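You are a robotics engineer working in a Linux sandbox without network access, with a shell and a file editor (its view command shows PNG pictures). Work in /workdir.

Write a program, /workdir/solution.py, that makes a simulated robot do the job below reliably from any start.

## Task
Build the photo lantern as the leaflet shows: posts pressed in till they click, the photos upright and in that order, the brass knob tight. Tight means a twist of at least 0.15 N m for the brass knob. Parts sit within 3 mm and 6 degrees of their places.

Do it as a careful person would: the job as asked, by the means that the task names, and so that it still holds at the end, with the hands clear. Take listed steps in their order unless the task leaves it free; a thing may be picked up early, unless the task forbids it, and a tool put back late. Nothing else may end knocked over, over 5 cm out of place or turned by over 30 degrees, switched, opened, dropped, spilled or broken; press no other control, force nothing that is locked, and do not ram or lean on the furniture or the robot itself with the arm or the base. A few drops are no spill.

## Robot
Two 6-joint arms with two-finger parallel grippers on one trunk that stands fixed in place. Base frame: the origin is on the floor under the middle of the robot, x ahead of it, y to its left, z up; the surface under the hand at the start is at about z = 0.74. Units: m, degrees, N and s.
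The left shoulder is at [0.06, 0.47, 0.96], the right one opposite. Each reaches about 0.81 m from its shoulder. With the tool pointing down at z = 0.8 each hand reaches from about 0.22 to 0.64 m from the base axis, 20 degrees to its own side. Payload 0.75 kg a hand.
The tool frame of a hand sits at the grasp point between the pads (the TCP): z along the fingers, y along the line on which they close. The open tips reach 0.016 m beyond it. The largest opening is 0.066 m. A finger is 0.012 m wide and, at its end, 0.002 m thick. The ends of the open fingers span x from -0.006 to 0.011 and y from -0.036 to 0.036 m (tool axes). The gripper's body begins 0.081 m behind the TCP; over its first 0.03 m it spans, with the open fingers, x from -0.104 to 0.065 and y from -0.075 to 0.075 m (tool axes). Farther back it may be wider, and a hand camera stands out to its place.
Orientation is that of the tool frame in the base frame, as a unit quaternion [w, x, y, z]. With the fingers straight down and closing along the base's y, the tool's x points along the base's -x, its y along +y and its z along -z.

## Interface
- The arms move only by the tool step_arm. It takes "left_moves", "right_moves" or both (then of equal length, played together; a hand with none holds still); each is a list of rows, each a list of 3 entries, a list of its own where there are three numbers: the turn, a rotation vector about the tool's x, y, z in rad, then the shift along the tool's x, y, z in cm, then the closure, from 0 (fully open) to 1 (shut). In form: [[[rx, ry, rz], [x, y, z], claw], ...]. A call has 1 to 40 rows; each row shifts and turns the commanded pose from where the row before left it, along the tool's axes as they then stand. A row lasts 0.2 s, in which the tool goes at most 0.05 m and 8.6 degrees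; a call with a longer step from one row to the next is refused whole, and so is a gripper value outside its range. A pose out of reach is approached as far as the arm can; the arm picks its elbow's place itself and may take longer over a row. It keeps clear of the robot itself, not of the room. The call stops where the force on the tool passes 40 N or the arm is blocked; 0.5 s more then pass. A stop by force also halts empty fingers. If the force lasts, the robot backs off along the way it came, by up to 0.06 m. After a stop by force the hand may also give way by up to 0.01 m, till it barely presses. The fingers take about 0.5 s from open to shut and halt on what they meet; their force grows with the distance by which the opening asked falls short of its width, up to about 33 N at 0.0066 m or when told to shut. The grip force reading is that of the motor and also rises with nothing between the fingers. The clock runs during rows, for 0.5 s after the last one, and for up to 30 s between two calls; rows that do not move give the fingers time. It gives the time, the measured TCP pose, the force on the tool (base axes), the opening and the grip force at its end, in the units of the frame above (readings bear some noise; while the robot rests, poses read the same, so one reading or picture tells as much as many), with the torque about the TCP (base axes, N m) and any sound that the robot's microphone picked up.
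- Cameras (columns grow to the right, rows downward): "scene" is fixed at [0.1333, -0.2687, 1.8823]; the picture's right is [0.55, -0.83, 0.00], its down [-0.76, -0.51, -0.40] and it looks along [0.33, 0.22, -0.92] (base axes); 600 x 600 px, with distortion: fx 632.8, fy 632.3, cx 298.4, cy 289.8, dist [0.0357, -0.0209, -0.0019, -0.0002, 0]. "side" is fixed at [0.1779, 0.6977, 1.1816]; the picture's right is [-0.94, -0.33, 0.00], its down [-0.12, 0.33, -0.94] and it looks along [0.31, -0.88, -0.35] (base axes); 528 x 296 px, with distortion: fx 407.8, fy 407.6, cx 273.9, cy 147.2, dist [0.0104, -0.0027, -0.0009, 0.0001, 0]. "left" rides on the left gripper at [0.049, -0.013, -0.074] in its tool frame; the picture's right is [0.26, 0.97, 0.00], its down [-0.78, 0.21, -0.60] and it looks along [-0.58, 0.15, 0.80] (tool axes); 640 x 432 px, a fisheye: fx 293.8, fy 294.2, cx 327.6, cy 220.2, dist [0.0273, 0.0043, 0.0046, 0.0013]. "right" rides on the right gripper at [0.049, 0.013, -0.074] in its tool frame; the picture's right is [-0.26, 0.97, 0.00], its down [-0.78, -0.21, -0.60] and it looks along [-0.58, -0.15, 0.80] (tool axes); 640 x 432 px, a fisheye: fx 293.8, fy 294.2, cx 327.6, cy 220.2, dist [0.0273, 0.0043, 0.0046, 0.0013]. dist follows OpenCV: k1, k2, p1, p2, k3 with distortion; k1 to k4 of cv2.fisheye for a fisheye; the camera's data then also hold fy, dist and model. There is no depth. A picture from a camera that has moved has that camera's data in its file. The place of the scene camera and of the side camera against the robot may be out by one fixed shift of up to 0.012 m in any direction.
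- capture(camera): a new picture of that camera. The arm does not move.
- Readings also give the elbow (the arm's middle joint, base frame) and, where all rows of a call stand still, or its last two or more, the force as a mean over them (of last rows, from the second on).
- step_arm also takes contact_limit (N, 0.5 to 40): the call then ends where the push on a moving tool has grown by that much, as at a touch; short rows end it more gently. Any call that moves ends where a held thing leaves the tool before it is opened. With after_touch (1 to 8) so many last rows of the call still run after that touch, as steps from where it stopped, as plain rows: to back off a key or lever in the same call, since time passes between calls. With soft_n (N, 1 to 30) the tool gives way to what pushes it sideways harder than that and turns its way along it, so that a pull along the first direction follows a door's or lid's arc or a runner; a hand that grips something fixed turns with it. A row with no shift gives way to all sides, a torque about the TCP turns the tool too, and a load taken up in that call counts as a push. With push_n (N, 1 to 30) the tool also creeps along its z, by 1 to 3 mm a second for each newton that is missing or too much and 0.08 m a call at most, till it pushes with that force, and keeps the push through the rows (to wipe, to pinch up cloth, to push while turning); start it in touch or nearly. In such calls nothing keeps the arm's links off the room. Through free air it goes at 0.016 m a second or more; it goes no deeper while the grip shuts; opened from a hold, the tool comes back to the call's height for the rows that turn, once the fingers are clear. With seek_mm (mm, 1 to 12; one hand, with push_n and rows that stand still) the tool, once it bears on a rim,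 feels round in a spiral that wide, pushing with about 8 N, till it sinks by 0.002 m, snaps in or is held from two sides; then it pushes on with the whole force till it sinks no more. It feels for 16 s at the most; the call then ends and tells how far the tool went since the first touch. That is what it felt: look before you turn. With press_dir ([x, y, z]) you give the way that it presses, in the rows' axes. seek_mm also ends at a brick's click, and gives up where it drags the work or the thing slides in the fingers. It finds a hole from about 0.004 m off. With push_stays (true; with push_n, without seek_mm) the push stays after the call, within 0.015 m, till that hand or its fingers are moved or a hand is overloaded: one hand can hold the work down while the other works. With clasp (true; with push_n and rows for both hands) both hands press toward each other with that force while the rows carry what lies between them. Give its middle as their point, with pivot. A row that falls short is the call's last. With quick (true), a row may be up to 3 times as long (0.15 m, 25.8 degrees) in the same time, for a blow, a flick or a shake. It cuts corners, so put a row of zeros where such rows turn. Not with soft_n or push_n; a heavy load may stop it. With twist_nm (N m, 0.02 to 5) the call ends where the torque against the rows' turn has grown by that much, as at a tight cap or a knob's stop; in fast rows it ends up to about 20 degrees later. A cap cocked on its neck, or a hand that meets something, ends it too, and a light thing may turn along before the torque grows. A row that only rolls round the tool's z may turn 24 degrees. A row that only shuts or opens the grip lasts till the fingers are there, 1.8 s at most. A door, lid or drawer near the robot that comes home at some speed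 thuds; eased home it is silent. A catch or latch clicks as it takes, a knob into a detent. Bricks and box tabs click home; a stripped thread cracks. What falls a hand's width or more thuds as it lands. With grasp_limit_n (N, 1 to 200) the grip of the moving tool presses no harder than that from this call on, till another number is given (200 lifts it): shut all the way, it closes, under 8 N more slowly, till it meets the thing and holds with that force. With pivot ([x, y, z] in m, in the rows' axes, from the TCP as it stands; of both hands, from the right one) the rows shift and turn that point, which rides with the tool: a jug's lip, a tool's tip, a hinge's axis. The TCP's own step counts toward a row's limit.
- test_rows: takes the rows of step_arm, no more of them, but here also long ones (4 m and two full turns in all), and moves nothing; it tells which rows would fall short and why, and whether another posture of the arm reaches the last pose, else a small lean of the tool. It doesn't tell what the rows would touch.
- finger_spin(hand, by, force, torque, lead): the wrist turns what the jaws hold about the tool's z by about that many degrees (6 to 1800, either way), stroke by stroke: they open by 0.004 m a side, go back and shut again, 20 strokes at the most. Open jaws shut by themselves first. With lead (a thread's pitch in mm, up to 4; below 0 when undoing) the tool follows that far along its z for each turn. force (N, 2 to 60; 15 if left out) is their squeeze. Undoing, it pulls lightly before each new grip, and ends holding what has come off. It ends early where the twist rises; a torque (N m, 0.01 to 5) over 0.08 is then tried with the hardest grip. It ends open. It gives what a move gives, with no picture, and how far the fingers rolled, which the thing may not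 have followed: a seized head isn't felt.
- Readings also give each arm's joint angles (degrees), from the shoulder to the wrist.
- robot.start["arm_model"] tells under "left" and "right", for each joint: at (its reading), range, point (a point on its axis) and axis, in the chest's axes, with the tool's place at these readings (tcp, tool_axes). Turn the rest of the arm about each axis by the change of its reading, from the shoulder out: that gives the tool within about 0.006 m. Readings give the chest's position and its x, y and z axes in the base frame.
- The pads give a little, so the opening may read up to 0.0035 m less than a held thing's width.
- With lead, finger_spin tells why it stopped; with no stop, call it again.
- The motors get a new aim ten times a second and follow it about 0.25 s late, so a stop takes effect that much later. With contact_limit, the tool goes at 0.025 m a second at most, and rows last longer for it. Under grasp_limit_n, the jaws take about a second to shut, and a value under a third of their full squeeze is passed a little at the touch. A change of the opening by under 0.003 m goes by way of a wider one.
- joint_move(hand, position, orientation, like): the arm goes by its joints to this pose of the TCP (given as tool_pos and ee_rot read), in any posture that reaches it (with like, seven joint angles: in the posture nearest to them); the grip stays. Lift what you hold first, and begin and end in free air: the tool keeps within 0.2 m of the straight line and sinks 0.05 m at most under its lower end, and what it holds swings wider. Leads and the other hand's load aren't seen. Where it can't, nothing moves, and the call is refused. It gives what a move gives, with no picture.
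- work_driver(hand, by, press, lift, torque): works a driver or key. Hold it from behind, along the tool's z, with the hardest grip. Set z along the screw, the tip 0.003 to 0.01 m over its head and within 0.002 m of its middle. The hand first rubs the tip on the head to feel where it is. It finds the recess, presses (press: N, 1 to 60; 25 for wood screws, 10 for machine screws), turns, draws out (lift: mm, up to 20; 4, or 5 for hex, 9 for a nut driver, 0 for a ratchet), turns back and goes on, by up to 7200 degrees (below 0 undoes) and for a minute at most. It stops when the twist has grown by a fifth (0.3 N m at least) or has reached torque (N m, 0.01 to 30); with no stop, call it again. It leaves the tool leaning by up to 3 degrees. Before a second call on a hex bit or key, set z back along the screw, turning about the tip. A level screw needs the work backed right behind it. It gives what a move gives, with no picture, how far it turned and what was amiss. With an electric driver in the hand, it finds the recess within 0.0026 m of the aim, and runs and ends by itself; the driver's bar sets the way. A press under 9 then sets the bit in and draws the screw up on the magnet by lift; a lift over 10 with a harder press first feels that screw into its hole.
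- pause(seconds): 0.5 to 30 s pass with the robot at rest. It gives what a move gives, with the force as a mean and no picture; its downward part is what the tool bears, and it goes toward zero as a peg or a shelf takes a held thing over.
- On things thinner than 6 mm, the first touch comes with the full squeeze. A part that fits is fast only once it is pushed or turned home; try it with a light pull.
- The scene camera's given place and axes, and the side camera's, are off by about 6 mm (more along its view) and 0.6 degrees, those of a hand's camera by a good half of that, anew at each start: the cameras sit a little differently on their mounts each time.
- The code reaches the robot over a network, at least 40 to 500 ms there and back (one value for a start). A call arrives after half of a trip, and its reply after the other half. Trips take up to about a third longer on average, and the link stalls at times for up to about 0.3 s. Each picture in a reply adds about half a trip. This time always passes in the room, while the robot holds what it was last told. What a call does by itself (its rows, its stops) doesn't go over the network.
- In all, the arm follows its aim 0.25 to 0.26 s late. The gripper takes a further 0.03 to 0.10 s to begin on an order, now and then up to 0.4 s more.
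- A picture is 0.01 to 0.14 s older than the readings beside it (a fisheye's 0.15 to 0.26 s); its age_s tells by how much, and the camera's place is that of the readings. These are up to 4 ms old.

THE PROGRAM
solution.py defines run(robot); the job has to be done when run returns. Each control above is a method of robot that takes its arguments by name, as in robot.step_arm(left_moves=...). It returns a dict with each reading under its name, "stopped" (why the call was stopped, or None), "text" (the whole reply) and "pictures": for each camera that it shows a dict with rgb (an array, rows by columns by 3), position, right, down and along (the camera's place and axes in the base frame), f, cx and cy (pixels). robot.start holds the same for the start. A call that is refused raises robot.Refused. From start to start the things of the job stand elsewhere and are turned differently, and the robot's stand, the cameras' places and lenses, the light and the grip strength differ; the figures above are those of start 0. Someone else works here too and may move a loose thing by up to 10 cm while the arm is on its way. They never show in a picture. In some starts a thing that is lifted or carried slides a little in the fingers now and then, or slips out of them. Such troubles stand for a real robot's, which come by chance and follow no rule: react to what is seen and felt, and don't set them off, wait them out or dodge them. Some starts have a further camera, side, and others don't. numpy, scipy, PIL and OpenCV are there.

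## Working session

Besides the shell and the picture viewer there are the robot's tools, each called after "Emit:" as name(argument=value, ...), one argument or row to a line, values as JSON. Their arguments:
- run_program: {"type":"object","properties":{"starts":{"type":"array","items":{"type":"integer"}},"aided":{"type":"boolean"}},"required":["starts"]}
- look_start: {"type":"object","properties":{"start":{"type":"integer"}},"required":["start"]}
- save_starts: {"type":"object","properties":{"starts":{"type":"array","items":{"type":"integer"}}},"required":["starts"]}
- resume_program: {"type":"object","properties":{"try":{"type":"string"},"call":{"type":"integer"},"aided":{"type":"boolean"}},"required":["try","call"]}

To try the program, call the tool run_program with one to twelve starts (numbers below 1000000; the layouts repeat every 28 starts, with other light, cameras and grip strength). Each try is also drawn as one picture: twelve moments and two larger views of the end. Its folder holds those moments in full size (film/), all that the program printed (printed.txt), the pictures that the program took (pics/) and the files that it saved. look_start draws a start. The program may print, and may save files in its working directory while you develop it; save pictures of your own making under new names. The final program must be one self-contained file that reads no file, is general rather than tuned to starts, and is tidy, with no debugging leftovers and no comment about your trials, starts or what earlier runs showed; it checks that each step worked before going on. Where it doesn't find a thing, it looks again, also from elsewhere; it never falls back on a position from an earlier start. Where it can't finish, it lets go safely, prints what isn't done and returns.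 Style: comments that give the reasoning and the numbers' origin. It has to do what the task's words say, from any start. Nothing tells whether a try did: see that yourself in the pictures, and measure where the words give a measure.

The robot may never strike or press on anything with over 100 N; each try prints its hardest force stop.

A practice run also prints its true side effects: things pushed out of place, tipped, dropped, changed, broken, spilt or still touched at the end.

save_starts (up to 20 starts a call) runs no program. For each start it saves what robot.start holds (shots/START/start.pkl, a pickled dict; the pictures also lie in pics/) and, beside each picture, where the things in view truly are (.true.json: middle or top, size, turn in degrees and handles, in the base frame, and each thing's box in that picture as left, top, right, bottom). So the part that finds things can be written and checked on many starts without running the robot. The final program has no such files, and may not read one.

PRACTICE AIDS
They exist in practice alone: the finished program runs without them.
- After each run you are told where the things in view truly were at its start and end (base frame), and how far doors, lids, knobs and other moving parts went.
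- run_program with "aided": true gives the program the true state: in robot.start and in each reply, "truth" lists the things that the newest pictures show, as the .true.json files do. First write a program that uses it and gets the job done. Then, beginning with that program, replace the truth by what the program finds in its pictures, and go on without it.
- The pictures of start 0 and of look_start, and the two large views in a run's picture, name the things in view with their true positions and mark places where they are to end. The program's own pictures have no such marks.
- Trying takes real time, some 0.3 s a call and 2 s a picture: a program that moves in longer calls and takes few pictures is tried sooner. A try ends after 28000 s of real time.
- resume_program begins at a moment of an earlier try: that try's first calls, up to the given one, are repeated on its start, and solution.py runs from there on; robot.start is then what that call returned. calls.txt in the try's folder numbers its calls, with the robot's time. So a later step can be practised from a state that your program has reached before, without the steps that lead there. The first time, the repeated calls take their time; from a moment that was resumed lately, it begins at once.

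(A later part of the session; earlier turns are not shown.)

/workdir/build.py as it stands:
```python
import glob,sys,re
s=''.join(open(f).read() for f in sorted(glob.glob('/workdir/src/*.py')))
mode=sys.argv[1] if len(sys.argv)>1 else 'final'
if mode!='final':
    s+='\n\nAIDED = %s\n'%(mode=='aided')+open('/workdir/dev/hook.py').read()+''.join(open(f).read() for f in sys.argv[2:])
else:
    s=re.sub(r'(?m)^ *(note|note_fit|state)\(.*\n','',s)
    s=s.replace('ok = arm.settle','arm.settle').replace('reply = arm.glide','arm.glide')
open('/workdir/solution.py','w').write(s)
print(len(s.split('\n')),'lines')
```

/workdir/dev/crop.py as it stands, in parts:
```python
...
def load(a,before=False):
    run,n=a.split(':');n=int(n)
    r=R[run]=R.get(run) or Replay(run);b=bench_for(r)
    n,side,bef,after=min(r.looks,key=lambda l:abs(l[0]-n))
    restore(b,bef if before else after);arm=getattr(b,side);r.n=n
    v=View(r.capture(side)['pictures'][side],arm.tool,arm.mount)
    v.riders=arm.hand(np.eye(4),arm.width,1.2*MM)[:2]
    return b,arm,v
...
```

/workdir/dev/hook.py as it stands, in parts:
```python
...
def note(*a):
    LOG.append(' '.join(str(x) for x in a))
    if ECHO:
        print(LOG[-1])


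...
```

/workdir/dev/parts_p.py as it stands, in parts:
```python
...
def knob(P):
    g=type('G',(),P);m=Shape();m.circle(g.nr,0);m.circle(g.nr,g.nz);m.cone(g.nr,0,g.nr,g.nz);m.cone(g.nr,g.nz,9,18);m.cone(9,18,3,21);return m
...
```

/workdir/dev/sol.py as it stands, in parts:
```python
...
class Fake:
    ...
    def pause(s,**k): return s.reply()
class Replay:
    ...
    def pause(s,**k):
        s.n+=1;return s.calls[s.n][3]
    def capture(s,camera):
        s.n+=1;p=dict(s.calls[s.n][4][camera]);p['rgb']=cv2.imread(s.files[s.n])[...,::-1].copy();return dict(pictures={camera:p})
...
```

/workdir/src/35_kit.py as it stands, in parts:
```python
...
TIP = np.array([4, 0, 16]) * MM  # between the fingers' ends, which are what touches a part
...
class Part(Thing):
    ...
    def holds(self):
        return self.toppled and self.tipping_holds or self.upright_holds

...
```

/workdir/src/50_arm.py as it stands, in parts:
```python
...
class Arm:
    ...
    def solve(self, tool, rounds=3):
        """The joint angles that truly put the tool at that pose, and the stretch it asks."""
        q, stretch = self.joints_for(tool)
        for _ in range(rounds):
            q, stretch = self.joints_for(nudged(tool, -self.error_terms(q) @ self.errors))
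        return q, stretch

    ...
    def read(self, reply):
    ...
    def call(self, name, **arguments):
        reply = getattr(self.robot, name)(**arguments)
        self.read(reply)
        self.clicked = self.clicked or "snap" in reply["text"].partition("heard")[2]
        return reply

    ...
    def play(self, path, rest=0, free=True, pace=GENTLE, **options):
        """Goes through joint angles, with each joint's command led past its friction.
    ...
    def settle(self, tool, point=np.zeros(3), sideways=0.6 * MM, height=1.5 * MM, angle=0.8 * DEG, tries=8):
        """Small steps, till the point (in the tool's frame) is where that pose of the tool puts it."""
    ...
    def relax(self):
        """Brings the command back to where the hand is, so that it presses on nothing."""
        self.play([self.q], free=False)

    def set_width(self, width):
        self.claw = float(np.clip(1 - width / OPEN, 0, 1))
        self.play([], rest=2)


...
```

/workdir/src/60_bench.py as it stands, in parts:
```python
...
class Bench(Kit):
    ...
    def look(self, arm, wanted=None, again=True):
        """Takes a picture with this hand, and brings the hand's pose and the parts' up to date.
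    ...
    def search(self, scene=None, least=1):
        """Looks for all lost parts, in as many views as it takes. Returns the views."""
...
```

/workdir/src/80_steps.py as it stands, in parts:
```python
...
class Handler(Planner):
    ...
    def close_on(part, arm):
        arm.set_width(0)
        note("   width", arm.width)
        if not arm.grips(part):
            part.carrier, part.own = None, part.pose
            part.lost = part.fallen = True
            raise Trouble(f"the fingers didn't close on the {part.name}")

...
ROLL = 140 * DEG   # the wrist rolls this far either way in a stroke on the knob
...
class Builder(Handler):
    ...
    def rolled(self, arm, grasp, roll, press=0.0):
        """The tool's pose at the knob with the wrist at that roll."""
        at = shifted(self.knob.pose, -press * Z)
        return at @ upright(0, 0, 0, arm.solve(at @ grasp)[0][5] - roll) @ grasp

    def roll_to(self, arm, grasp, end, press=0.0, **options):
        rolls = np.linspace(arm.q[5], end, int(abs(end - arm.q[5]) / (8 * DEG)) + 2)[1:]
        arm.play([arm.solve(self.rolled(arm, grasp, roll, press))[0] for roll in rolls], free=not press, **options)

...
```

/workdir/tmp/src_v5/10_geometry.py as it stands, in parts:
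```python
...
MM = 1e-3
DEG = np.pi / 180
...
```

View /workdir/runs/026_start21/film.png

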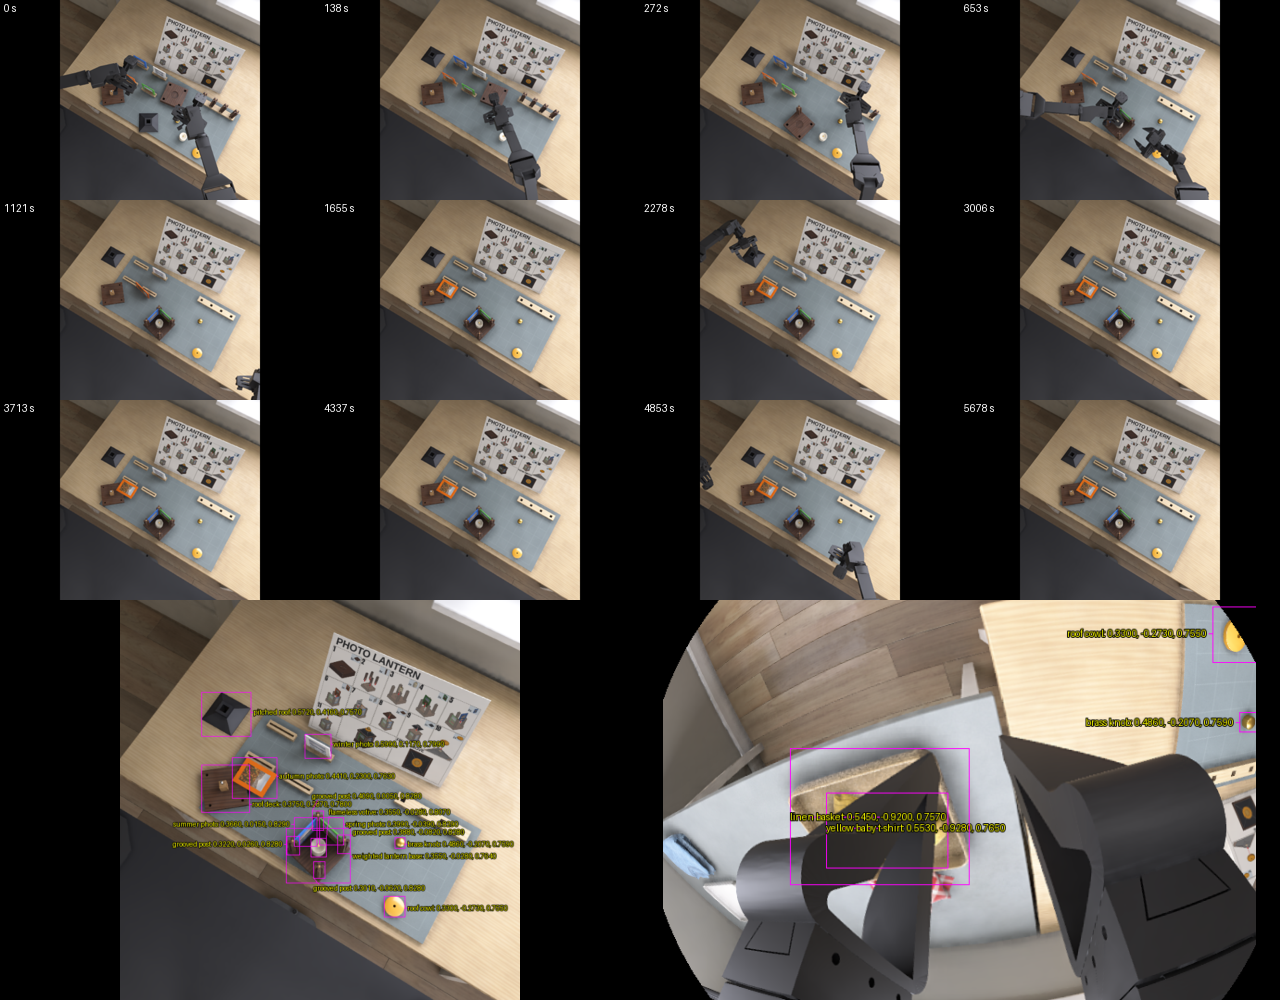

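```bash
cd /workdir/dev && export OMP_NUM_THREADS=1 && sed -n '234p;478,486p;532,545p;568,600p' ../runs/026_start21/log.txt | cut -c1-150| sed 's/  */ /g' | grep -v "sink\|close up"; cat calls.py show.py; python3 calls.py 026_start21 372 381; python3 show.py 026_start21:377 026_start21:566 026_start21:570 026_start21:581
```

```text
 travel left 0.04 0 0.0 20 [0.01 0.01]
 close orange photo [547. 624. 790.] {np.float64(0.0): 0.23, np.float64(10.0): 0.22}
 travel left None 0 0.0 16 [0.03 0.03]
 #563 t1333 look l [-0.1 -0.1 0.1] [-0. -0. -0.] 0.00 0.0s
 close orange photo [544. 612. 787.] {np.float64(0.0): 0.19, np.float64(10.0): 0.23}
 found orange photo 0.23 [544. 612. 787.] 10
PART orange photo 0.23
TAKE orange photo ('left', 10) 564
 travel left 0.04 0 0.0 33 [0.03 0.03]
 #644 t1468 look l [ 0.5 -0.3 0.6] [-0. -0.1 -0. ] 0.60 ORA=0.54/78 1.0s
PART orange photo 0.21
TAKE orange photo ('left', 10) 645
 travel right None 0 0.0 35 [0.03 0.03]
 travel left None 0 0.0 2 [0.03 0.02]
 #648 t1480 look l [-0. -0.1 -0.3] [ 0. 0. -0.] 0.61 ORA=0.50/95 1.1s
 #652 t1486 look l [ 0.5 -0.5 0. ] [-0. -0. -0.1] 0.58 ora:0.35/191 ORA=0.53/127 1.2s
 width 0.0028
 #661 t1499 look l [ 1.9 -1. 0.5] [-0.1 -0.1 -0.2] ORA=0.61/141 0.67 1.1s SLID [4. 1. 5.2] [-0.5 -7. 0.1]
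BRING orange photo 1.22 0.0
 travel left 0.04 0 0.0 34 [-0. 0.01]
 #704 t1569 look r [-0.1 0.1 -0.9] [-0.1 -0.1 0. ] 0.62 ORA=0.48/120 1.0s SLID [ 1.2 -0.6 -6.9] [-0.2 -2.7 0.1]
TROUBLE 705 fit the orange photo the orange photo sticks 
 #709 t1576 look l [0. 0. 1.1] [-0. -0. 0.] ORA=0.65/72 0.62 1.1s SLID [-1.1 0.3 4.3] [ 0.2 -2.7 0.2]
BRING orange photo 0.03 0.0
 travel left 0.04 0 0.0 34 [0.02 0.01]
 #712 t1586 look l [ 0.6 -0.3 -0.4] [ 0.1 -0. 0.1] ORA=0.53/73 0.66 1.0s seen [-0.5 -0. 1.8] [ 0. -0.3 0.2]
 travel right None 0 0.0 11 [0.03 0.03]
 #715 t1591 look r [0.5 0.4 0.4] [ 0.1 0. -0.1] 0.59 ORA=0.45/85 1.0s SLID [-0.5 0. -2.3] [-0.1 2.9 -0.3]
 #719 t1596 look l [-0.3 0. -1. ] [0. 0.2 0.1] ORA=0.68/172 0.66 1.1s SLID [-3.7 3.8 16.3] [ 2.9 -0.5 0.7]
 #721 t1599 look r [0.9 0.7 0.2] [ 0.2 -0. -0. ] 0.58 ORA=0.45/60 1.0s seen [0.2 0.1 2.3] [ 0.1 0.2 -0. ]
 #725 settled True [-1.5 -0.2 15. ] [-0. -0.2 0.1] [ 0. -0.3 -2.5] 
 #738 t1620 look l [-0.3 -0.4 0.7] [-0.1 -0. 0. ] 0.50 ora:0.24/61 ORA=0.70/33 1.1s
PART orange photo 0.18
TAKE orange photo ('left', 10) 739
 travel right None 0 0.0 35 [0.03 0.03]
 travel left None 0 0.0 5 [0.03 0.02]
 #742 t1632 look l [-0.7 0.1 0.1] [-0.1 -0.2 0.1] 0.50 ora:0.35/140 ORA=0.51/182 1.1s
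 #748 t1641 look l [ 0.7 -0.2 -0.7] [-0.1 0.1 -0. ] 0.47 ora:0.34/233 ORA=0.56/213 1.1s
 width 0.0
TROUBLE 751 fit the orange photo the fingers didn't close on the orange photo 
 travel left None 0 0.0 20 [0.02 0.03]
import sys,pickle,numpy as np
run=sys.argv[1];a,b=map(int,sys.argv[2:4])
L,C,S=pickle.load(open('/workdir/runs/%s/rec.pkl'%run,'rb'))
for n,name,k,o,p in C:
    if a<=n<=b and name!='capture':
        s='left' if 'left_moves' in k else 'right' if 'right_moves' in k else (sys.argv[4] if len(sys.argv)>4 else 'right')
        m=k.get(s+'_moves',[])
        print(n,name[:4],s[0],len(m),m and round(m[-1][2],2),{x:y for x,y in k.items() if 'moves' not in x and x!='seconds'} or '',(np.array(o[s+'_tool_pos'])*1000).round(1),'F',o[s+'_contact_force'],'T',o[s+'_torque'],'w',o[s+'_width'],'g',o[s+'_grasp_force'],'q6',o[s+'_joint angles'][-1],[l[:150] for l in o['text'].split('\n') if not l.startswith(('left','right','chest','t:'))] or '')
"""show.py RUN:CALL[:before] ... -> tmp/a.png with the fitted edges drawn."""
from sol import *
import os
if os.path.exists('/workdir/tmp/a.png'): os.remove('/workdir/tmp/a.png')
ims=[];R={};args=[a for a in sys.argv[1:] if ':' in a];opt=[a for a in sys.argv[1:] if ':' not in a]
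for a in args:
    run,n,*w=a.split(':');n=int(n)
    r=R[run]=R.get(run) or Replay(run);b=bench_for(r)
    n,side,before,after=min(r.looks,key=lambda l:abs(l[0]-n))
    restore(b,before if w else after);arm=getattr(b,side);r.n=n
    v=View(r.capture(side)['pictures'][side],arm.tool,arm.mount)
    v.riders=arm.hand(np.eye(4),arm.width,.2*MM)[:2]
    th=[b.board]+[p for p in b.parts if p.pose[2,3]>.5]
    im=draw(v,th,b.other(arm).body(),spacing=1e5 if 'raw' in opt else 6)
    ims.append(im[150:750,300:1000] if 'mid' in opt else im)
cols=1 if len(ims)==1 else 2 if len(ims)<5 else 3
cv2.imwrite('/workdir/tmp/a.png',mont(ims,cols,min(1,1400/cols/ims[0].shape[1]),args))
372 step l 4 0.61  [483.7 234.6 843.5] F [2.7, -0.8, -0.6] T [0.0, 0.02, -0.04] w 0.0259 g 0.1 q6 -68.7 
373 step l 3 0.61  [480.2 236.1 839.5] F [1.2, -1.0, 1.4] T [0.04, 0.04, 0.0] w 0.0259 g 0.1 q6 -68.5 
374 step l 6 0.61  [481.1 237.  840.9] F [-1.1, 1.0, -1.5] T [0.03, 0.0, 0.01] w 0.0259 g 0.1 q6 -69.0 
375 step l 2 1.0  [481.6 236.7 842.3] F [1.5, -1.7, 0.2] T [0.07, 0.16, -0.01] w 0.0028 g 26.8 q6 -69.0 
376 step l 8 1.0  [481.5 236.9 870.2] F [-0.2, 0.4, -2.7] T [-0.07, -0.1, 0.01] w 0.0028 g 25.8 q6 -68.2 
377 paus r 0 []  [ 329.8 -702.  1040. ] F [1.5, -0.8, -1.1] T [-0.02, -0.04, -0.01] w 0.0661 g 0.0 q6 -39.7 
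379 step l 21 1.0  [ 434.   103.5 1036.4] F [6.4, -6.0, 2.9] T [0.04, 0.12, 0.0] w 0.0 g 20.5 q6 -52.5 ['heard: thud', 'stopped in row 14 (left hand): the held thing left the tool; the commanded pose is now the measured one']
380 paus r 0 []  [ 329.6 -702.  1040.3] F [0.5, -0.6, 0.2] T [0.03, 0.03, 0.04] w 0.0661 g 0.1 q6 -39.7 
381 paus r 0 []  [ 329.5 -701.9 1040.2] F [1.0, -0.9, 0.8] T [0.02, 0.02, 0.02] w 0.0661 g 0.1 q6 -39.7 
```

View /workdir/tmp/a.png

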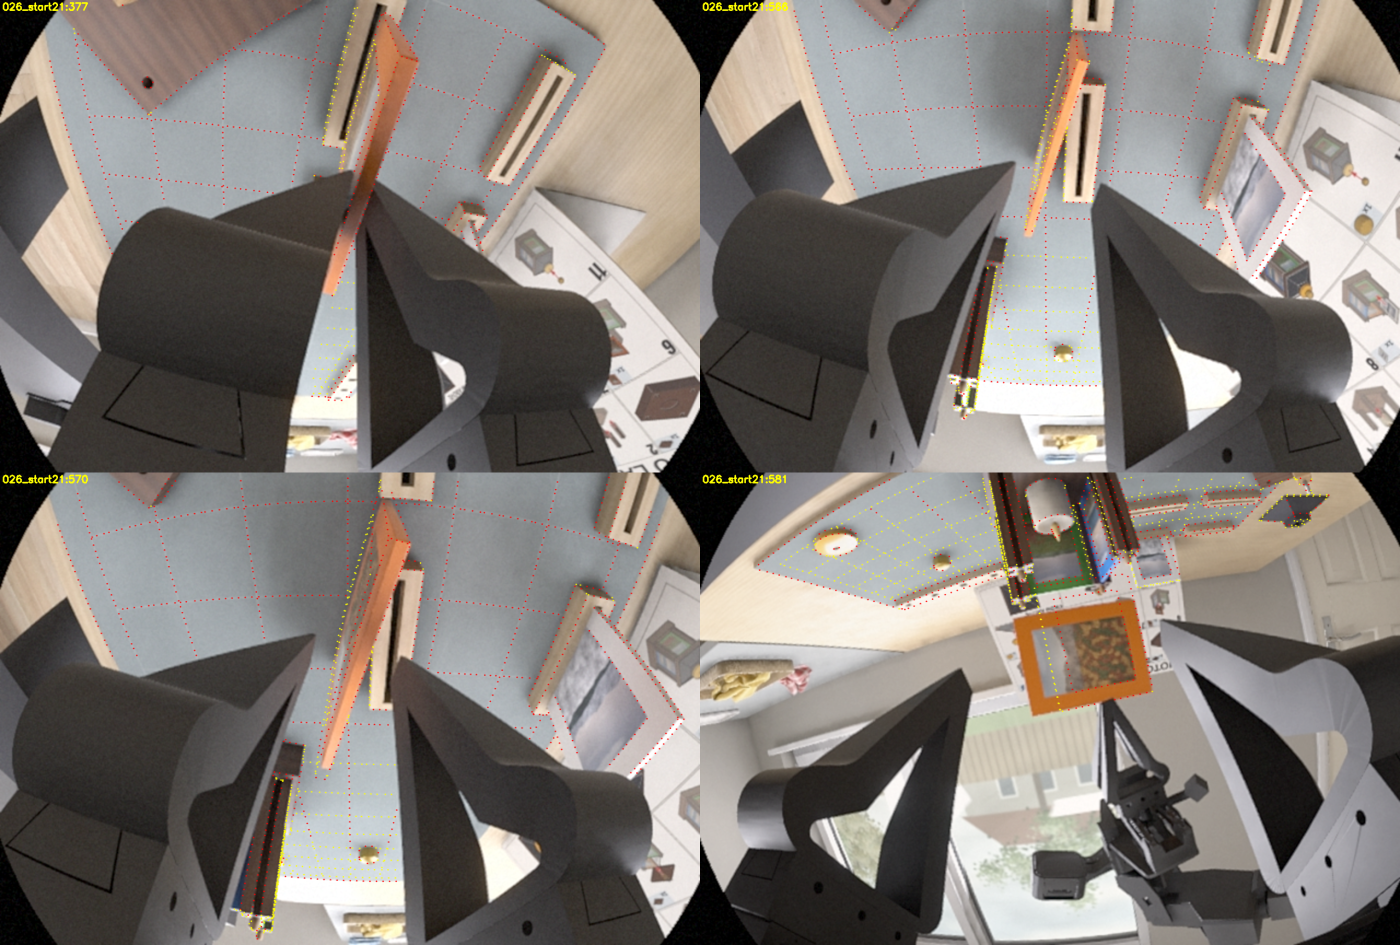

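```bash
cd /workdir && cat > dev/slips.py <<'E'
import glob,re,sys,collections
carr=collections.Counter()
for f in sorted(glob.glob('/workdir/runs/*/log.txt')):
    run=f.split('/')[-2]
    if run[:3] in('024',) or run[:3]<(sys.argv[1] if sys.argv[1:] else '0'): continue
    out=[];part=None;k=0;takes=0
    for l in open(f):
        w=l.split()
        if not w: continue
        if w[0]=='TAKE': part=w[1][:3];k=0;carr[part]+=1;takes+=1
        if 'sink' in w or 'settled' in w: k=9
        if 'SLID' in w and k<9:
            v=[float(x) for x in re.findall(r'-?\d+\.?\d*',l.split('SLID')[1])]
            if abs(v[2])>2.5: out.append('%s%d:%.0f'%(part,takes,v[2]))
        if 'left the tool' in l: out.append('%s%d:OUT(%s)'%(part,takes,re.search(r'row (\d+)',l)[1]))
    if takes>3: print(run,takes,' '.join(out))
print(carr)
E
python3 dev/slips.py
```

```text
015_start0 12 pos6:3 vot7:5 blu10:4 whi12:5
015_start1 17 
015_start10 17 
015_start4 18 
015_start6 16 whi10:5
015_start9 11 
018_start11 17 pos5:5 pos6:3 roo14:OUT(8) roo15:3
018_start12 15 pos5:3 gre8:6 roo13:5
018_start13 13 whi13:4
018_start14 15 
018_start15 12 pos4:9 pos4:12 vot7:OUT(8)
018_start16 14 
018_start2 16 
018_start3 16 kno15:OUT(34) kno16:-3 kno16:-4
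018_start5 17 pos4:10 ora10:6
018_start8 14 whi11:10 whi12:12
022_start12 7 
022_start16 7 cow6:5
022_start20 7 
022_start4 10 vot1:3
022_start7 6 
023_start17 16 ora10:3 whi11:-3 whi11:3
023_start20 26 gre8:-4 ora10:3 whi11:-3 whi11:4 roo14:7 cow15:OUT(10) cow16:OUT(12) kno18:OUT(20) kno23:24 kno23:OUT(1) kno24:OUT(12)
023_start22 22 ora14:3 whi16:-3
023_start23 18 gre8:-3 ora10:3 whi11:8 whi11:-4 whi11:6 whi11:-4 kno16:OUT(14)
023_start24 15 pos3:5 blu9:4
023_start25 15 pos4:3 roo14:4 cow15:OUT(27)
026_start19 18 
026_start21 20 pos6:5 pos6:3 blu10:6 ora11:6 ora11:OUT(14) ora12:22 ora13:5 ora13:4
026_start26 17 
026_start27 17 ora10:-3
026_start46 16 whi11:4 kno15:OUT(12)
026_start50 17 whi11:-3 whi11:4
026_start51 16 ora10:10
026_start53 16 
Counter({'pos': 128, 'kno': 60, 'vot': 59, 'dec': 52, 'ora': 39, 'cow': 36, 'bas': 32, 'whi': 32, 'gre': 31, 'blu': 29, 'roo': 28})
```

```bash
cd /workdir && cat > dev/tw.py <<'E'
import pickle,sys,re,numpy as np,glob
for d in [g for a in sys.argv[1:] for g in sorted(glob.glob('/workdir/runs/'+a))]:
    try: log=open(d+'/log.txt').read()
    except: continue
    st=re.findall(r'#(\d+) stroke \S+ (\S+) (\w+) \[([^]]*)\]',log)
    if not st: continue
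    L,C,S=pickle.load(open(d+'/rec.pkl','rb'));C={c[0]:c for c in C};n=int(st[-1][0]);s='left' if 'left_moves' in C[n][2] else 'right'
    rows=[]
    while n in C and C[n][2].get(s+'_moves',[[0,0,0]])[-1][2]==1: rows.append(C[n][3]);n+=1
    print(d.split('/')[-1],s[0],'g%.0f'%rows[0][s+'_grasp_force'],'free',' '.join('%.0f%s'%(100*float(x[3].split()[2]),'*'*(x[2]=='True')) for x in st[:-1]),'| T',' '.join('%.0f'%(100*r[s+'_torque'][2]) for r in rows),'| w',' '.join('%.0f'%(r[s+'_width']*1e4-240) for r in rows))
E
python3 dev/tw.py '018*' '023*' '026*'
```

```text
018_start11 r g33 free 6 1 3 3 5 3 3 -9* | T -13 3 9 14 22 22 18 27 25 -9 | w 12 8 8 5 5 5 5 5 5 5
018_start12 r g33 free 6 4 3 4 6 1 14 -11* | T -5 21 15 11 12 24 26 -6 | w 11 11 11 8 6 5 5 5
018_start14 r g28 free 4 4 4 1 0 5 11 | T -6 10 14 11 11 19 17 18 19 24 26 -5 | w 6 6 6 6 4 4 4 4 4 4 4 4
018_start16 r g34 free 3 1 7 3 2 2 3 | T -12 17 16 12 15 10 24 19 20 23 21 24 27 -12 | w 4 4 4 4 4 4 4 4 6 6 6 6 6 6
018_start2 r g33 free 3 5 4 4 1 2 11 | T -6 15 14 7 16 14 20 16 17 24 26 -8 | w 5 5 5 5 5 5 5 5 5 5 5 5
018_start5 r g24 free 2 0 0 1 4 3 11 -18* -21* -5* -5* -8* -10* -21* 0* -18* -12* -6* -4* -9* | T -9 18 14 8 7 12 24 26 -7 | w 8 12 12 12 8 7 7 7 7
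023_start17 l g32 free 6 4 7 2 1 0 9 | T -18 13 17 15 23 19 21 22 -15 | w 5 5 5 5 5 5 5 5 5
023_start20 r g28 free 7 5 4 6 5 5 10 | T -5 10 11 16 19 20 17 17 16 19 23 26 22 5 | w 11 11 11 11 11 11 11 11 8 5 6 6 6 6
023_start24 r g32 free 4 2 2 6 4 5 7 | T -10 17 21 24 21 -10 | w 8 8 8 8 8 8
026_start19 r g24 free 2 3 3 3 2 2 12 | T -18 19 17 21 22 28 -18 | w 7 7 7 7 7 7 7
026_start26 r g22 free 2 4 3 7 7 2 14 | T -11 16 18 17 15 18 21 21 17 10 18 21 -8 | w 7 7 7 7 7 7 7 7 7 7 8 10 10
026_start27 l g23 free 4 3 2 0 5 4 10 | T -12 7 13 16 16 18 17 21 21 13 16 19 21 -9 | w 6 6 6 6 6 6 6 6 6 6 6 8 11 11
026_start46 r g33 free 5 1 3 4 1 3 4 | T -10 12 14 18 14 11 18 18 15 14 19 16 25 23 24 -13 | w 12 12 12 12 9 9 6 6 4 4 4 4 4 4 4 4
026_start50 l g33 free 2 5 3 -2 4 3 6 | T -19 20 18 19 20 23 25 25 -10 | w 4 4 4 4 4 4 4 4 4
026_start51 r g33 free 2 1 1 5 6 0 7 | T -7 9 14 15 15 14 19 20 23 23 25 -1 | w 5 5 5 5 5 5 5 5 5 5 5 5
026_start53 l g29 free 2 6 6 5 0 1 9 | T -14 13 11 14 16 18 19 16 18 24 24 25 -5 | w 6 6 6 6 6 6 6 6 6 6 6 6 6
```

```bash
cd /workdir && sed -i "s/'| w',/'| dq',' '.join('%.1f'%abs(b[s+'_joint angles'][-1]-a[s+'_joint angles'][-1]) for a,b in zip(rows,rows[1:])),'| w',/" dev/tw.py && python3 dev/tw.py '026_start19' '026_start2[67]' 026_start50 | sed 's/free[^|]*//'; n=$(grep stroke runs/026_start26/log.txt | tail -1 | sed 's/.*#//; s/ .*//'); cd dev; python3 calls.py 026_start26 $n $((n+1)); cat resume.py
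```

```text
026_start19 r g24 | T -18 19 17 21 22 28 -18 | dq 4.8 4.7 4.7 4.7 4.5 0.1 | w 7 7 7 7 7 7 7
026_start26 r g22 | T -11 16 18 17 15 18 21 21 17 10 18 21 -8 | dq 5.8 5.2 5.2 5.4 5.6 5.3 5.1 5.3 5.2 5.3 5.1 0.5 | w 7 7 7 7 7 7 7 7 7 7 8 10 10
026_start27 l g23 | T -12 7 13 16 16 18 17 21 21 13 16 19 21 -9 | dq 5.1 5.3 5.3 4.9 4.8 5.0 5.0 5.1 4.9 5.1 4.8 4.9 0.1 | w 6 6 6 6 6 6 6 6 6 6 6 8 11 11
026_start50 l g33 | T -19 20 18 19 20 23 25 25 -10 | dq 4.4 4.1 4.3 3.8 4.1 3.9 3.9 0.0 | w 4 4 4 4 4 4 4 4 4
687 step r 40 1.0 {'twist_nm': 0.11} [324.8 -19.6 956.4] F [2.6, 3.4, 3.7] T [-0.15, 0.06, -0.11] w 0.0247 g 22.1 q6 -136.0 ['stopped in row 3 (right hand): the torque grew by the amount asked; the commanded pose is now the measured one']
688 step r 5 1.0  [325.2 -18.9 956.3] F [-4.2, -7.2, 0.3] T [0.18, -0.06, 0.16] w 0.0247 g 21.8 q6 -130.2 
"""resume.py RUN LOOKCALL 'code' [more RUN LOOKCALL pairs via comma] -> builds solution.py that restores the state before that look."""
from sol import *
import base64,zlib,os
states=[]
for run,n in zip(sys.argv[1].split(','),map(int,sys.argv[2].split(','))):
    r=Replay(run)
    snap=[l for l in r.looks if l[0]==n][0][2]
    st={k:v for k,v in r.start.items() if k not in('pictures','truth','text')}
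    st['pictures']={c:{a:b for a,b in p.items() if a!='rgb'} for c,p in r.start['pictures'].items()}
    states.append((r.calls[n][3]['t'],n,st,snap))
blob=base64.b64encode(zlib.compress(pickle.dumps(states))).decode()
code=open(sys.argv[3]).read() if os.path.exists(sys.argv[3]) else sys.argv[3]
open('/workdir/tmp/res.py','w').write('''

import base64, zlib
def _run(robot):
    now = robot.start
    _, robot.n, robot.start, snap = min(pickle.loads(zlib.decompress(base64.b64decode(%r))), key=lambda s: abs(s[0] - now['t']))
    Arm.find_camera = lambda s, p: 1
    self = Builder(robot)
    restore(self, snap)
    exec(%r, dict(globals(), self=self, robot=robot))
'''%(blob,code))
os.system('cd /workdir && python3 build.py dev tmp/res.py')
```

```bash
cd /workdir/dev && export OMP_NUM_THREADS=1 && grep -B4 "687 stroke" ../runs/026_start26/log.txt | cut -c1-60; cat > ../tmp/code.py <<'E'
arm = self.right; knob = self.knob; grasp = knob.holds[0].tool
def yaw(tag):
    r = robot.pause(seconds=0.5); ts = [robot.pause(seconds=0.5)['right_torque'][2] for _ in range(3)] + [r['right_torque'][2]]
    robot.capture(camera='right'); t = [t for t in robot.truth if 'knob' in t['name']]
    note('Y', tag, t and t[0]['yaw'], 'q', round(arm.q[5] / DEG, 1), 'T', arm.torque[2], ts, 'w', arm.width)
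def regrip(at=-60):
    arm.set_width(knob.width + 12 * MM); yaw('open'); arm.relax()
    self.roll_to(arm, grasp, at * DEG); self.look(arm, self.base)
    arm.settle(self.rolled(arm, grasp, at * DEG), TIP, 1 * MM, 1.5 * MM, tries=4); yaw('free'); self.close_on(knob, arm); yaw('closed')
self.look(arm, self.base)
arm.settle(self.rolled(arm, grasp, -ROLL), TIP, 1 * MM, 1.5 * MM, tries=4)
self.close_on(knob, arm); yaw('start')
try:
    self.roll_to(arm, grasp, 60 * DEG, 1.5 * MM); yaw('60')
    regrip(-120)
    self.roll_to(arm, grasp, ROLL, 1.5 * MM, twist_nm=0.11)
except Trouble as e: note(e)
yaw('snug')
for i in range(22):
    self.roll_to(arm, grasp, arm.q[5] + 6 * DEG, 0.2 * MM, rest=3); yaw(i)
arm.relax(); yaw('relaxed')
for tw in (.1, .15, .2, .25):
    regrip()
    try:
        arm.play([arm.solve(self.rolled(arm, grasp, arm.q[5] + d * DEG, .2 * MM))[0] for d in range(2, 70, 2)], free=False, twist_nm=tw); note('no stop', tw)
    except Trouble as e: note(tw, str(e)[:70])
    yaw('after')
regrip()
r = arm.call('finger_spin', hand='right', by=90, torque=0.2); note([l for l in r['text'].split('\n') if not l.startswith(('left', 'right_', 'chest'))]); yaw('spun')
E
python3 resume.py 026_start26 680 ../tmp/code.py
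```

```text
   width 0.0247
   #680 stroke 0.6 139 False [-0.08 -0.17  0.14] [4.4 7.4 1.
  #684 t1442 look r [ 0.2 -0.2 -0.3] [-0.1  0.   0. ] 0.63 k
   width 0.0247
   #687 stroke 0.6 -136 True [-0.15  0.06 -0.11] [2.6 3.4 3.Traceback (most recent call last):
  File "/workdir/dev/resume.py", line 7, in <module>
    snap=[l for l in r.looks if l[0]==n][0][2]
         ~~~~~~~~~~~~~~~~~~~~~~~~~~~~~~~^^^
IndexError: list index out of range
```

```bash
cd /workdir/dev && export OMP_NUM_THREADS=1 && n=$(grep -B3 "680 stroke" ../runs/026_start26/log.txt | grep look | sed 's/.*#//; s/ .*//'); echo $n; python3 resume.py 026_start26 $n ../tmp/code.py; sed -n "$((n-1)),$((n+1))p" ../runs/026_start26/calls.txt
```

```text
676
2514 lines
675 1413.0 s step_arm
676 1414.2 s pause
677 1414.5 s capture
```

Emit:
resume_program(
  try="026_start26",
  call=676,
  aided=true,
)

```text
start 26: the program ran to its end; ended at 1877 s after 322 calls; force stops 0; side effects: none; picture: runs/027_start26/film.png
truly, at the start (base frame, m): weighted lantern base middle [0.416, -0.012, 0.764], turned -88.0 degrees; flameless votive middle [0.302, 0.072, 0.782], turned -180.0 degrees; spring photo middle [0.442, 0.165, 0.799], turned -90.0 degrees; summer photo middle [0.557, 0.29, 0.799], turned -90.0 degrees; autumn photo middle [0.442, 0.29, 0.799], turned -90.0 degrees; winter photo middle [0.557, 0.165, 0.799], turned -90.0 degrees; roof deck middle [0.343, 0.308, 0.78], turned 52.0 degrees; pitched roof middle [0.425, -0.158, 0.766], turned -119.0 degrees; roof cowl middle [0.351, -0.301, 0.755], turned 41.0 degrees; grooved post middle [0.555, -0.11, 0.812], turned -90.0 degrees; grooved post middle [0.555, -0.17, 0.812], turned -90.0 degrees; grooved post middle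 [0.555, -0.23, 0.812], turned -90.0 degrees; grooved post middle [0.555, -0.29, 0.812], turned -90.0 degrees; brass knob middle [0.669, -0.252, 0.75], turned 99.0 degrees; yellow baby t-shirt middle [0.503, -0.878, 0.765], its own corners (two of the hem, then the upper outer ends) [[0.459, -0.857, 0.746], [0.491, -0.861, 0.747], [0.441, -0.848, 0.748], [0.534, -0.932, 0.746]], the middle of its top edge [0.511, -0.809, 0.747], 28% lying open; lantern project board middle [0.42, 0.015, 0.751], turned -90.0 degrees
truly, at the end (base frame, m): weighted lantern base middle [0.331, -0.022, 0.764], turned -94.0 degrees; flameless votive middle [0.331, -0.022, 0.807], turned 114.0 degrees; spring photo middle [0.376, -0.025, 0.829], turned -94.0 degrees; summer photo middle [0.334, 0.023, 0.829], turned -4.0 degrees; autumn photo middle [0.286, -0.019, 0.829], turned -94.0 degrees; winter photo middle [0.328, -0.067, 0.829], turned -4.0 degrees; roof deck middle [0.331, -0.022, 0.912], turned -5.0 degrees; pitched roof middle [0.331, -0.022, 0.908], turned -95.0 degrees; roof cowl middle [0.331, -0.022, 0.931], turned 88.0 degrees; grooved post middle [0.379, 0.02, 0.828], turned -4.0 degrees; grooved post middle [0.289, 0.026, 0.828], turned -4.0 degrees; grooved post middle [0.373, -0.07, 0.828], turned -5.0 degrees; grooved post middle [0.283, -0.064, 0.828], turned -5.0 degrees; brass knob middle [0.331, -0.022, 0.947], turned 108.0 degrees; lantern project board middle [0.42, 0.015, 0.751], turned -90.0 degrees; lantern leaflet middle [0.713, 0.12, 0.873], turned -90.0 degrees
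real 973 cpu 13 MB 276
```

```bash
cd /workdir; grep -v "look\|width" $(ls -d runs/027*)/log.txt | sed 's/0\././g; s/, / /g' | cut -c1-400
```

```text
Y start 89.0 q -139.0 T -.04 [.01 .04 .03 .01] w .0247
Y 60 -111.0 q 59.6 T .03 [.02 .03 .01 .06] w .0247
Y open -111.0 q 59.8 T .0 [.03 .02 .01 .0] w .0367
Y free -111.0 q -119.1 T .02 [-.03 .01 -.04 .0] w .0367
Y closed -111.0 q -119.2 T .0 [.01 -.02 .02 .01] w .0247
stopped in row 19 (right hand): the torque grew by the amount asked; the commanded pose is now the measured one
Y snug 157.0 q -26.0 T -.08 [-.1 -.07 -.09 -.07] w .0247
Y 0 153.0 q -2.4 T .1 [.07 .09 .06 .04] w .0247
Y 1 151.0 q -15.0 T .17 [.07 .05 .1 .09] w .0247
Y 2 148.0 q -9.7 T .16 [.08 .06 .04 .08] w .0248
Y 3 145.0 q -4.3 T .13 [.1 .06 .04 .15] w .025
Y 4 14.0 q .8 T .22 [.08 .1 .06 .12] w .025
Y 5 136.0 q 5.8 T .16 [.1 .07 .08 .11] w .025
Y 6 135.0 q 11.0 T .16 [.1 .06 .05 .1] w .0252
Y 7 135.0 q 16.1 T .17 [.12 .11 .08 .09] w .0254
Y 8 134.0 q 21.6 T .06 [.05 .03 .04 .03] w .025
Y 9 134.0 q 27.1 T .07 [.07 .05 .07 .08] w .0248
Y 10 133.0 q 32.1 T .12 [.13 .06 .08 .11] w .0247
Y 11 131.0 q 36.8 T .24 [.09 .11 .09 .12] w .0247
Y 12 127.0 q 41.5 T .25 [.13 .16 .06 .14] w .0247
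Y 13 125.0 q 46.1 T .19 [.12 .11 .07 .13] w .0247
Y 14 124.0 q 5.7 T .2 [.12 .1 .09 .13] w .0247
Y 15 123.0 q 55.7 T .19 [.1 .11 .09 .13] w .0247
Y 16 123.0 q 6.7 T .16 [.12 .1 .11 .16] w .0248
Y 17 121.0 q 65.5 T .23 [.09 .09 .09 .17] w .025
Y 18 12.0 q 7.6 T .21 [.11 .11 .11 .14] w .0252
Y 19 12.0 q 75.5 T .14 [.1 .11 .09 .1] w .0252
Y 20 12.0 q 8.9 T .11 [.08 .1 .08 .08] w .025
Y 21 119.0 q 86.1 T .08 [.08 .05 .05 .1] w .0248
Y relaxed 12.0 q 86.1 T -.07 [-.06 -.06 -.06 -.09] w .0248
Y open 12.0 q 85.8 T -.01 [-.01 .03 -.01 .01] w .0367
Y free 12.0 q -59.4 T .02 [.0 .0 -.01 .04] w .0367
Y closed 12.0 q -59.4 T .06 [.06 .0 .04 .06] w .0254
.1 stopped in row 15 (right hand): the torque grew by the amount asked; t
Y after 119.0 q -39.8 T -.01 [-.02 .01 .04 .01] w .0247
Y open 119.0 q -39.9 T .06 [.01 -.01 .0 -.01] w .0365
Y free 119.0 q -59.5 T .01 [.02 .01 -.01 .02] w .0365
Y closed 119.0 q -59.5 T .0 [-.01 .03 .05 -.01] w .0254
no stop .15
Y after 115.0 q 7.8 T .23 [.12 .08 .09 .14] w .0247
Y open 115.0 q 8.7 T -.02 [.02 -.01 .02 -.03] w .0365
Y free 115.0 q -59.4 T .02 [-.01 -.02 -.01 .0] w .0365
Y closed 115.0 q -59.3 T .03 [.03 .04 -.01 .04] w .0252
no stop .2
Y after 112.0 q 8.5 T .16 [.14 .1 .1 .12] w .0247
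Y open 112.0 q 9.0 T .02 [.01 .01 -.02 .0] w .0365
Y free 112.0 q -59.3 T .01 [.03 .01 .03 .01] w .0365
Y closed 113.0 q -59.2 T .09 [.09 .08 .05 .1] w .025
no stop .25
Y after 108.0 q 8.4 T .16 [.08 .03 .08 .08] w .0248
Y open 108.0 q 9.0 T .02 [.04 .02 .02 .02] w .0367
Y free 108.0 q -59.0 T .04 [-.01 -.02 -.01 -.02] w .0367
Y closed 108.0 q -59.2 T .01 [.0 .03 .02 -.01] w .0248
['t: 1871.6' 'fingers rolled: 9.0' 'strokes: 2']
Y spun 108.0 q 3.4 T .02 [.03 -.07 .01 .01] w .0391
```

```bash
cd /workdir && grep -l "twist\|spin" runs/0[01]*/log.txt runs/02[012]*/log.txt runs/00*/printed.txt runs/01[0-4]*/printed.txt 2>/dev/null | tr '\n' ' '; grep -l finger_spin runs/*/calls.txt | tr '\n' ' '; for f in runs/019*/log.txt runs/02[01]*/log.txt; do echo; echo $f; grep -v "look\|travel\|width\|sink" $f | tail -45 | sed 's/0\././g; s/  */ /g' | cut -c1-60 | tr '\n' ';' | cut -c1-1500; done
```

```text
runs/011_start4/log.txt runs/018_start11/log.txt runs/018_start12/log.txt runs/018_start14/log.txt runs/018_start16/log.txt runs/018_start2/log.txt runs/018_start5/log.txt runs/021_start5/log.txt runs/010_start16/calls.txt runs/010_start4/calls.txt runs/021_start5/calls.txt runs/027_start26/calls.txt 
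runs/019_start5/log.txt
Traceback (most recent call last):; File "solution.py", line 2200, in run; _run(Spy(robot)); File "solution.py", line 2215, in _run; File "<string>", line 7, in <module>; raise Trouble(f"the {wanted.name} isn't where it was");<run_path>.Trouble: the base isn't where it was;;

runs/020_start16/log.txt
Traceback (most recent call last):; File "solution.py", line 2200, in run; _run(Spy(robot)); File "solution.py", line 2215, in _run; File "<string>", line 7, in <module>; raise Trouble(f"the {wanted.name} isn't where it was");<run_path>.Trouble: the base isn't where it was;;

runs/021_start5/log.txt
Q 82 (116.0, .948) .05 [1.6 .9 4.1];Q 89 (109.0, .948) .01 [5.2 7.2 .1];Q 97 (101.0, .948) .01 [.9 3.5 .1];Q 105 (94.0, .948) .01 [3.6 4.7 4.9];Q 112 (87.0, .948) .03 [ 2.2 4.5 -.1];Q 120 (79.0, .948) .04 [4.5 7.2 .5];Q 127 (72.0, .948) .02 [ 5.4 7.4 -.8];Q 134 (66.0, .948) .04 [5.6 6.7 .7];Q 142 (6.0, .948) .12 [3.8 3.1 .8];STROKE (6.0, .948) (-105.0, .764);Q -131 (59.0, .948) .1 [-3. -6. -1.4];Q -122 (55.0, .948) .11 [.9 1.7 4.8];Q -114 (49.0, .948) .11 [-2.8 -4.3 -.3];Q -106 (41.0, .948) .15 [-5.5 -6.3 -1.9];Q -97 (34.0, .948) .14 [1.9 5.4 5.9];Q -89 (27.0, .948) .21 [-2.6 -4.1 -2.6];Q -82 (19.0, .948) .25 [-1.2 -1.8 -1.2];Q -74 (13.0, .948) .24 [-2.5 -2.6 -2. ];Q -65 (12.0, .948) .14 [-3.2 -3.3 -3. ];Q -58 (11.0, .948) .21 [-2.4 -4. -3. ];Q -50 (11.0, .948) .12 [6.1 7.9 1.6];Q -42 (11.0, .948) .06 [-2.8 -3.6 -3. ];Q -33 (1.0, .948) .12 [ 1.6 1.7 -3.7];Q -26 (1.0, .948) .26 [-4.4 -7. -1.8];Q -18 (9.0, .949) .19 [-1.8 -2. -6.3];Q -10 (8.0, .947) .22 [2.6 2.4 8.3];Q -3 (8.0, .947) .17 [1.4 3.3 8.2];Q 6 (7.0, .947) .1 [-.2 -1. 5.1];Q 13 (7.0, .948) .1 [ 2.8 5.2 -2.4];Q 21 (7.0, .948) .22 [-2.5 -4. -6.1];Q 29 (6.0, .948) .12 [ .1 1.8 -4.2];Q 36 (6.0, .948)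 .2 [ 4.2 6.2 -1.1];STROKE (6.0, .948) (-106.0, .764);Q -131 (5.0, .947) .12 [-.9 -1.5 2.9];Q -122 (5.0, .947) .07 [-2.2 -4. .3];Q -114 (5.0, .947) .17 [-3.2 -3.5 -.4];Q -106 (5.0, .947) .16 [-2.3 -3.5 2.4];Q -97 (4.0, .947) .17 [.3 .9 6. ];Q -89 (4.0, .947) .18 [-3.5 -4.5 -.5];Q -81 (3.0, .947) .13 [-4.7 -7.5 -.7];Q -73 (3.0
```

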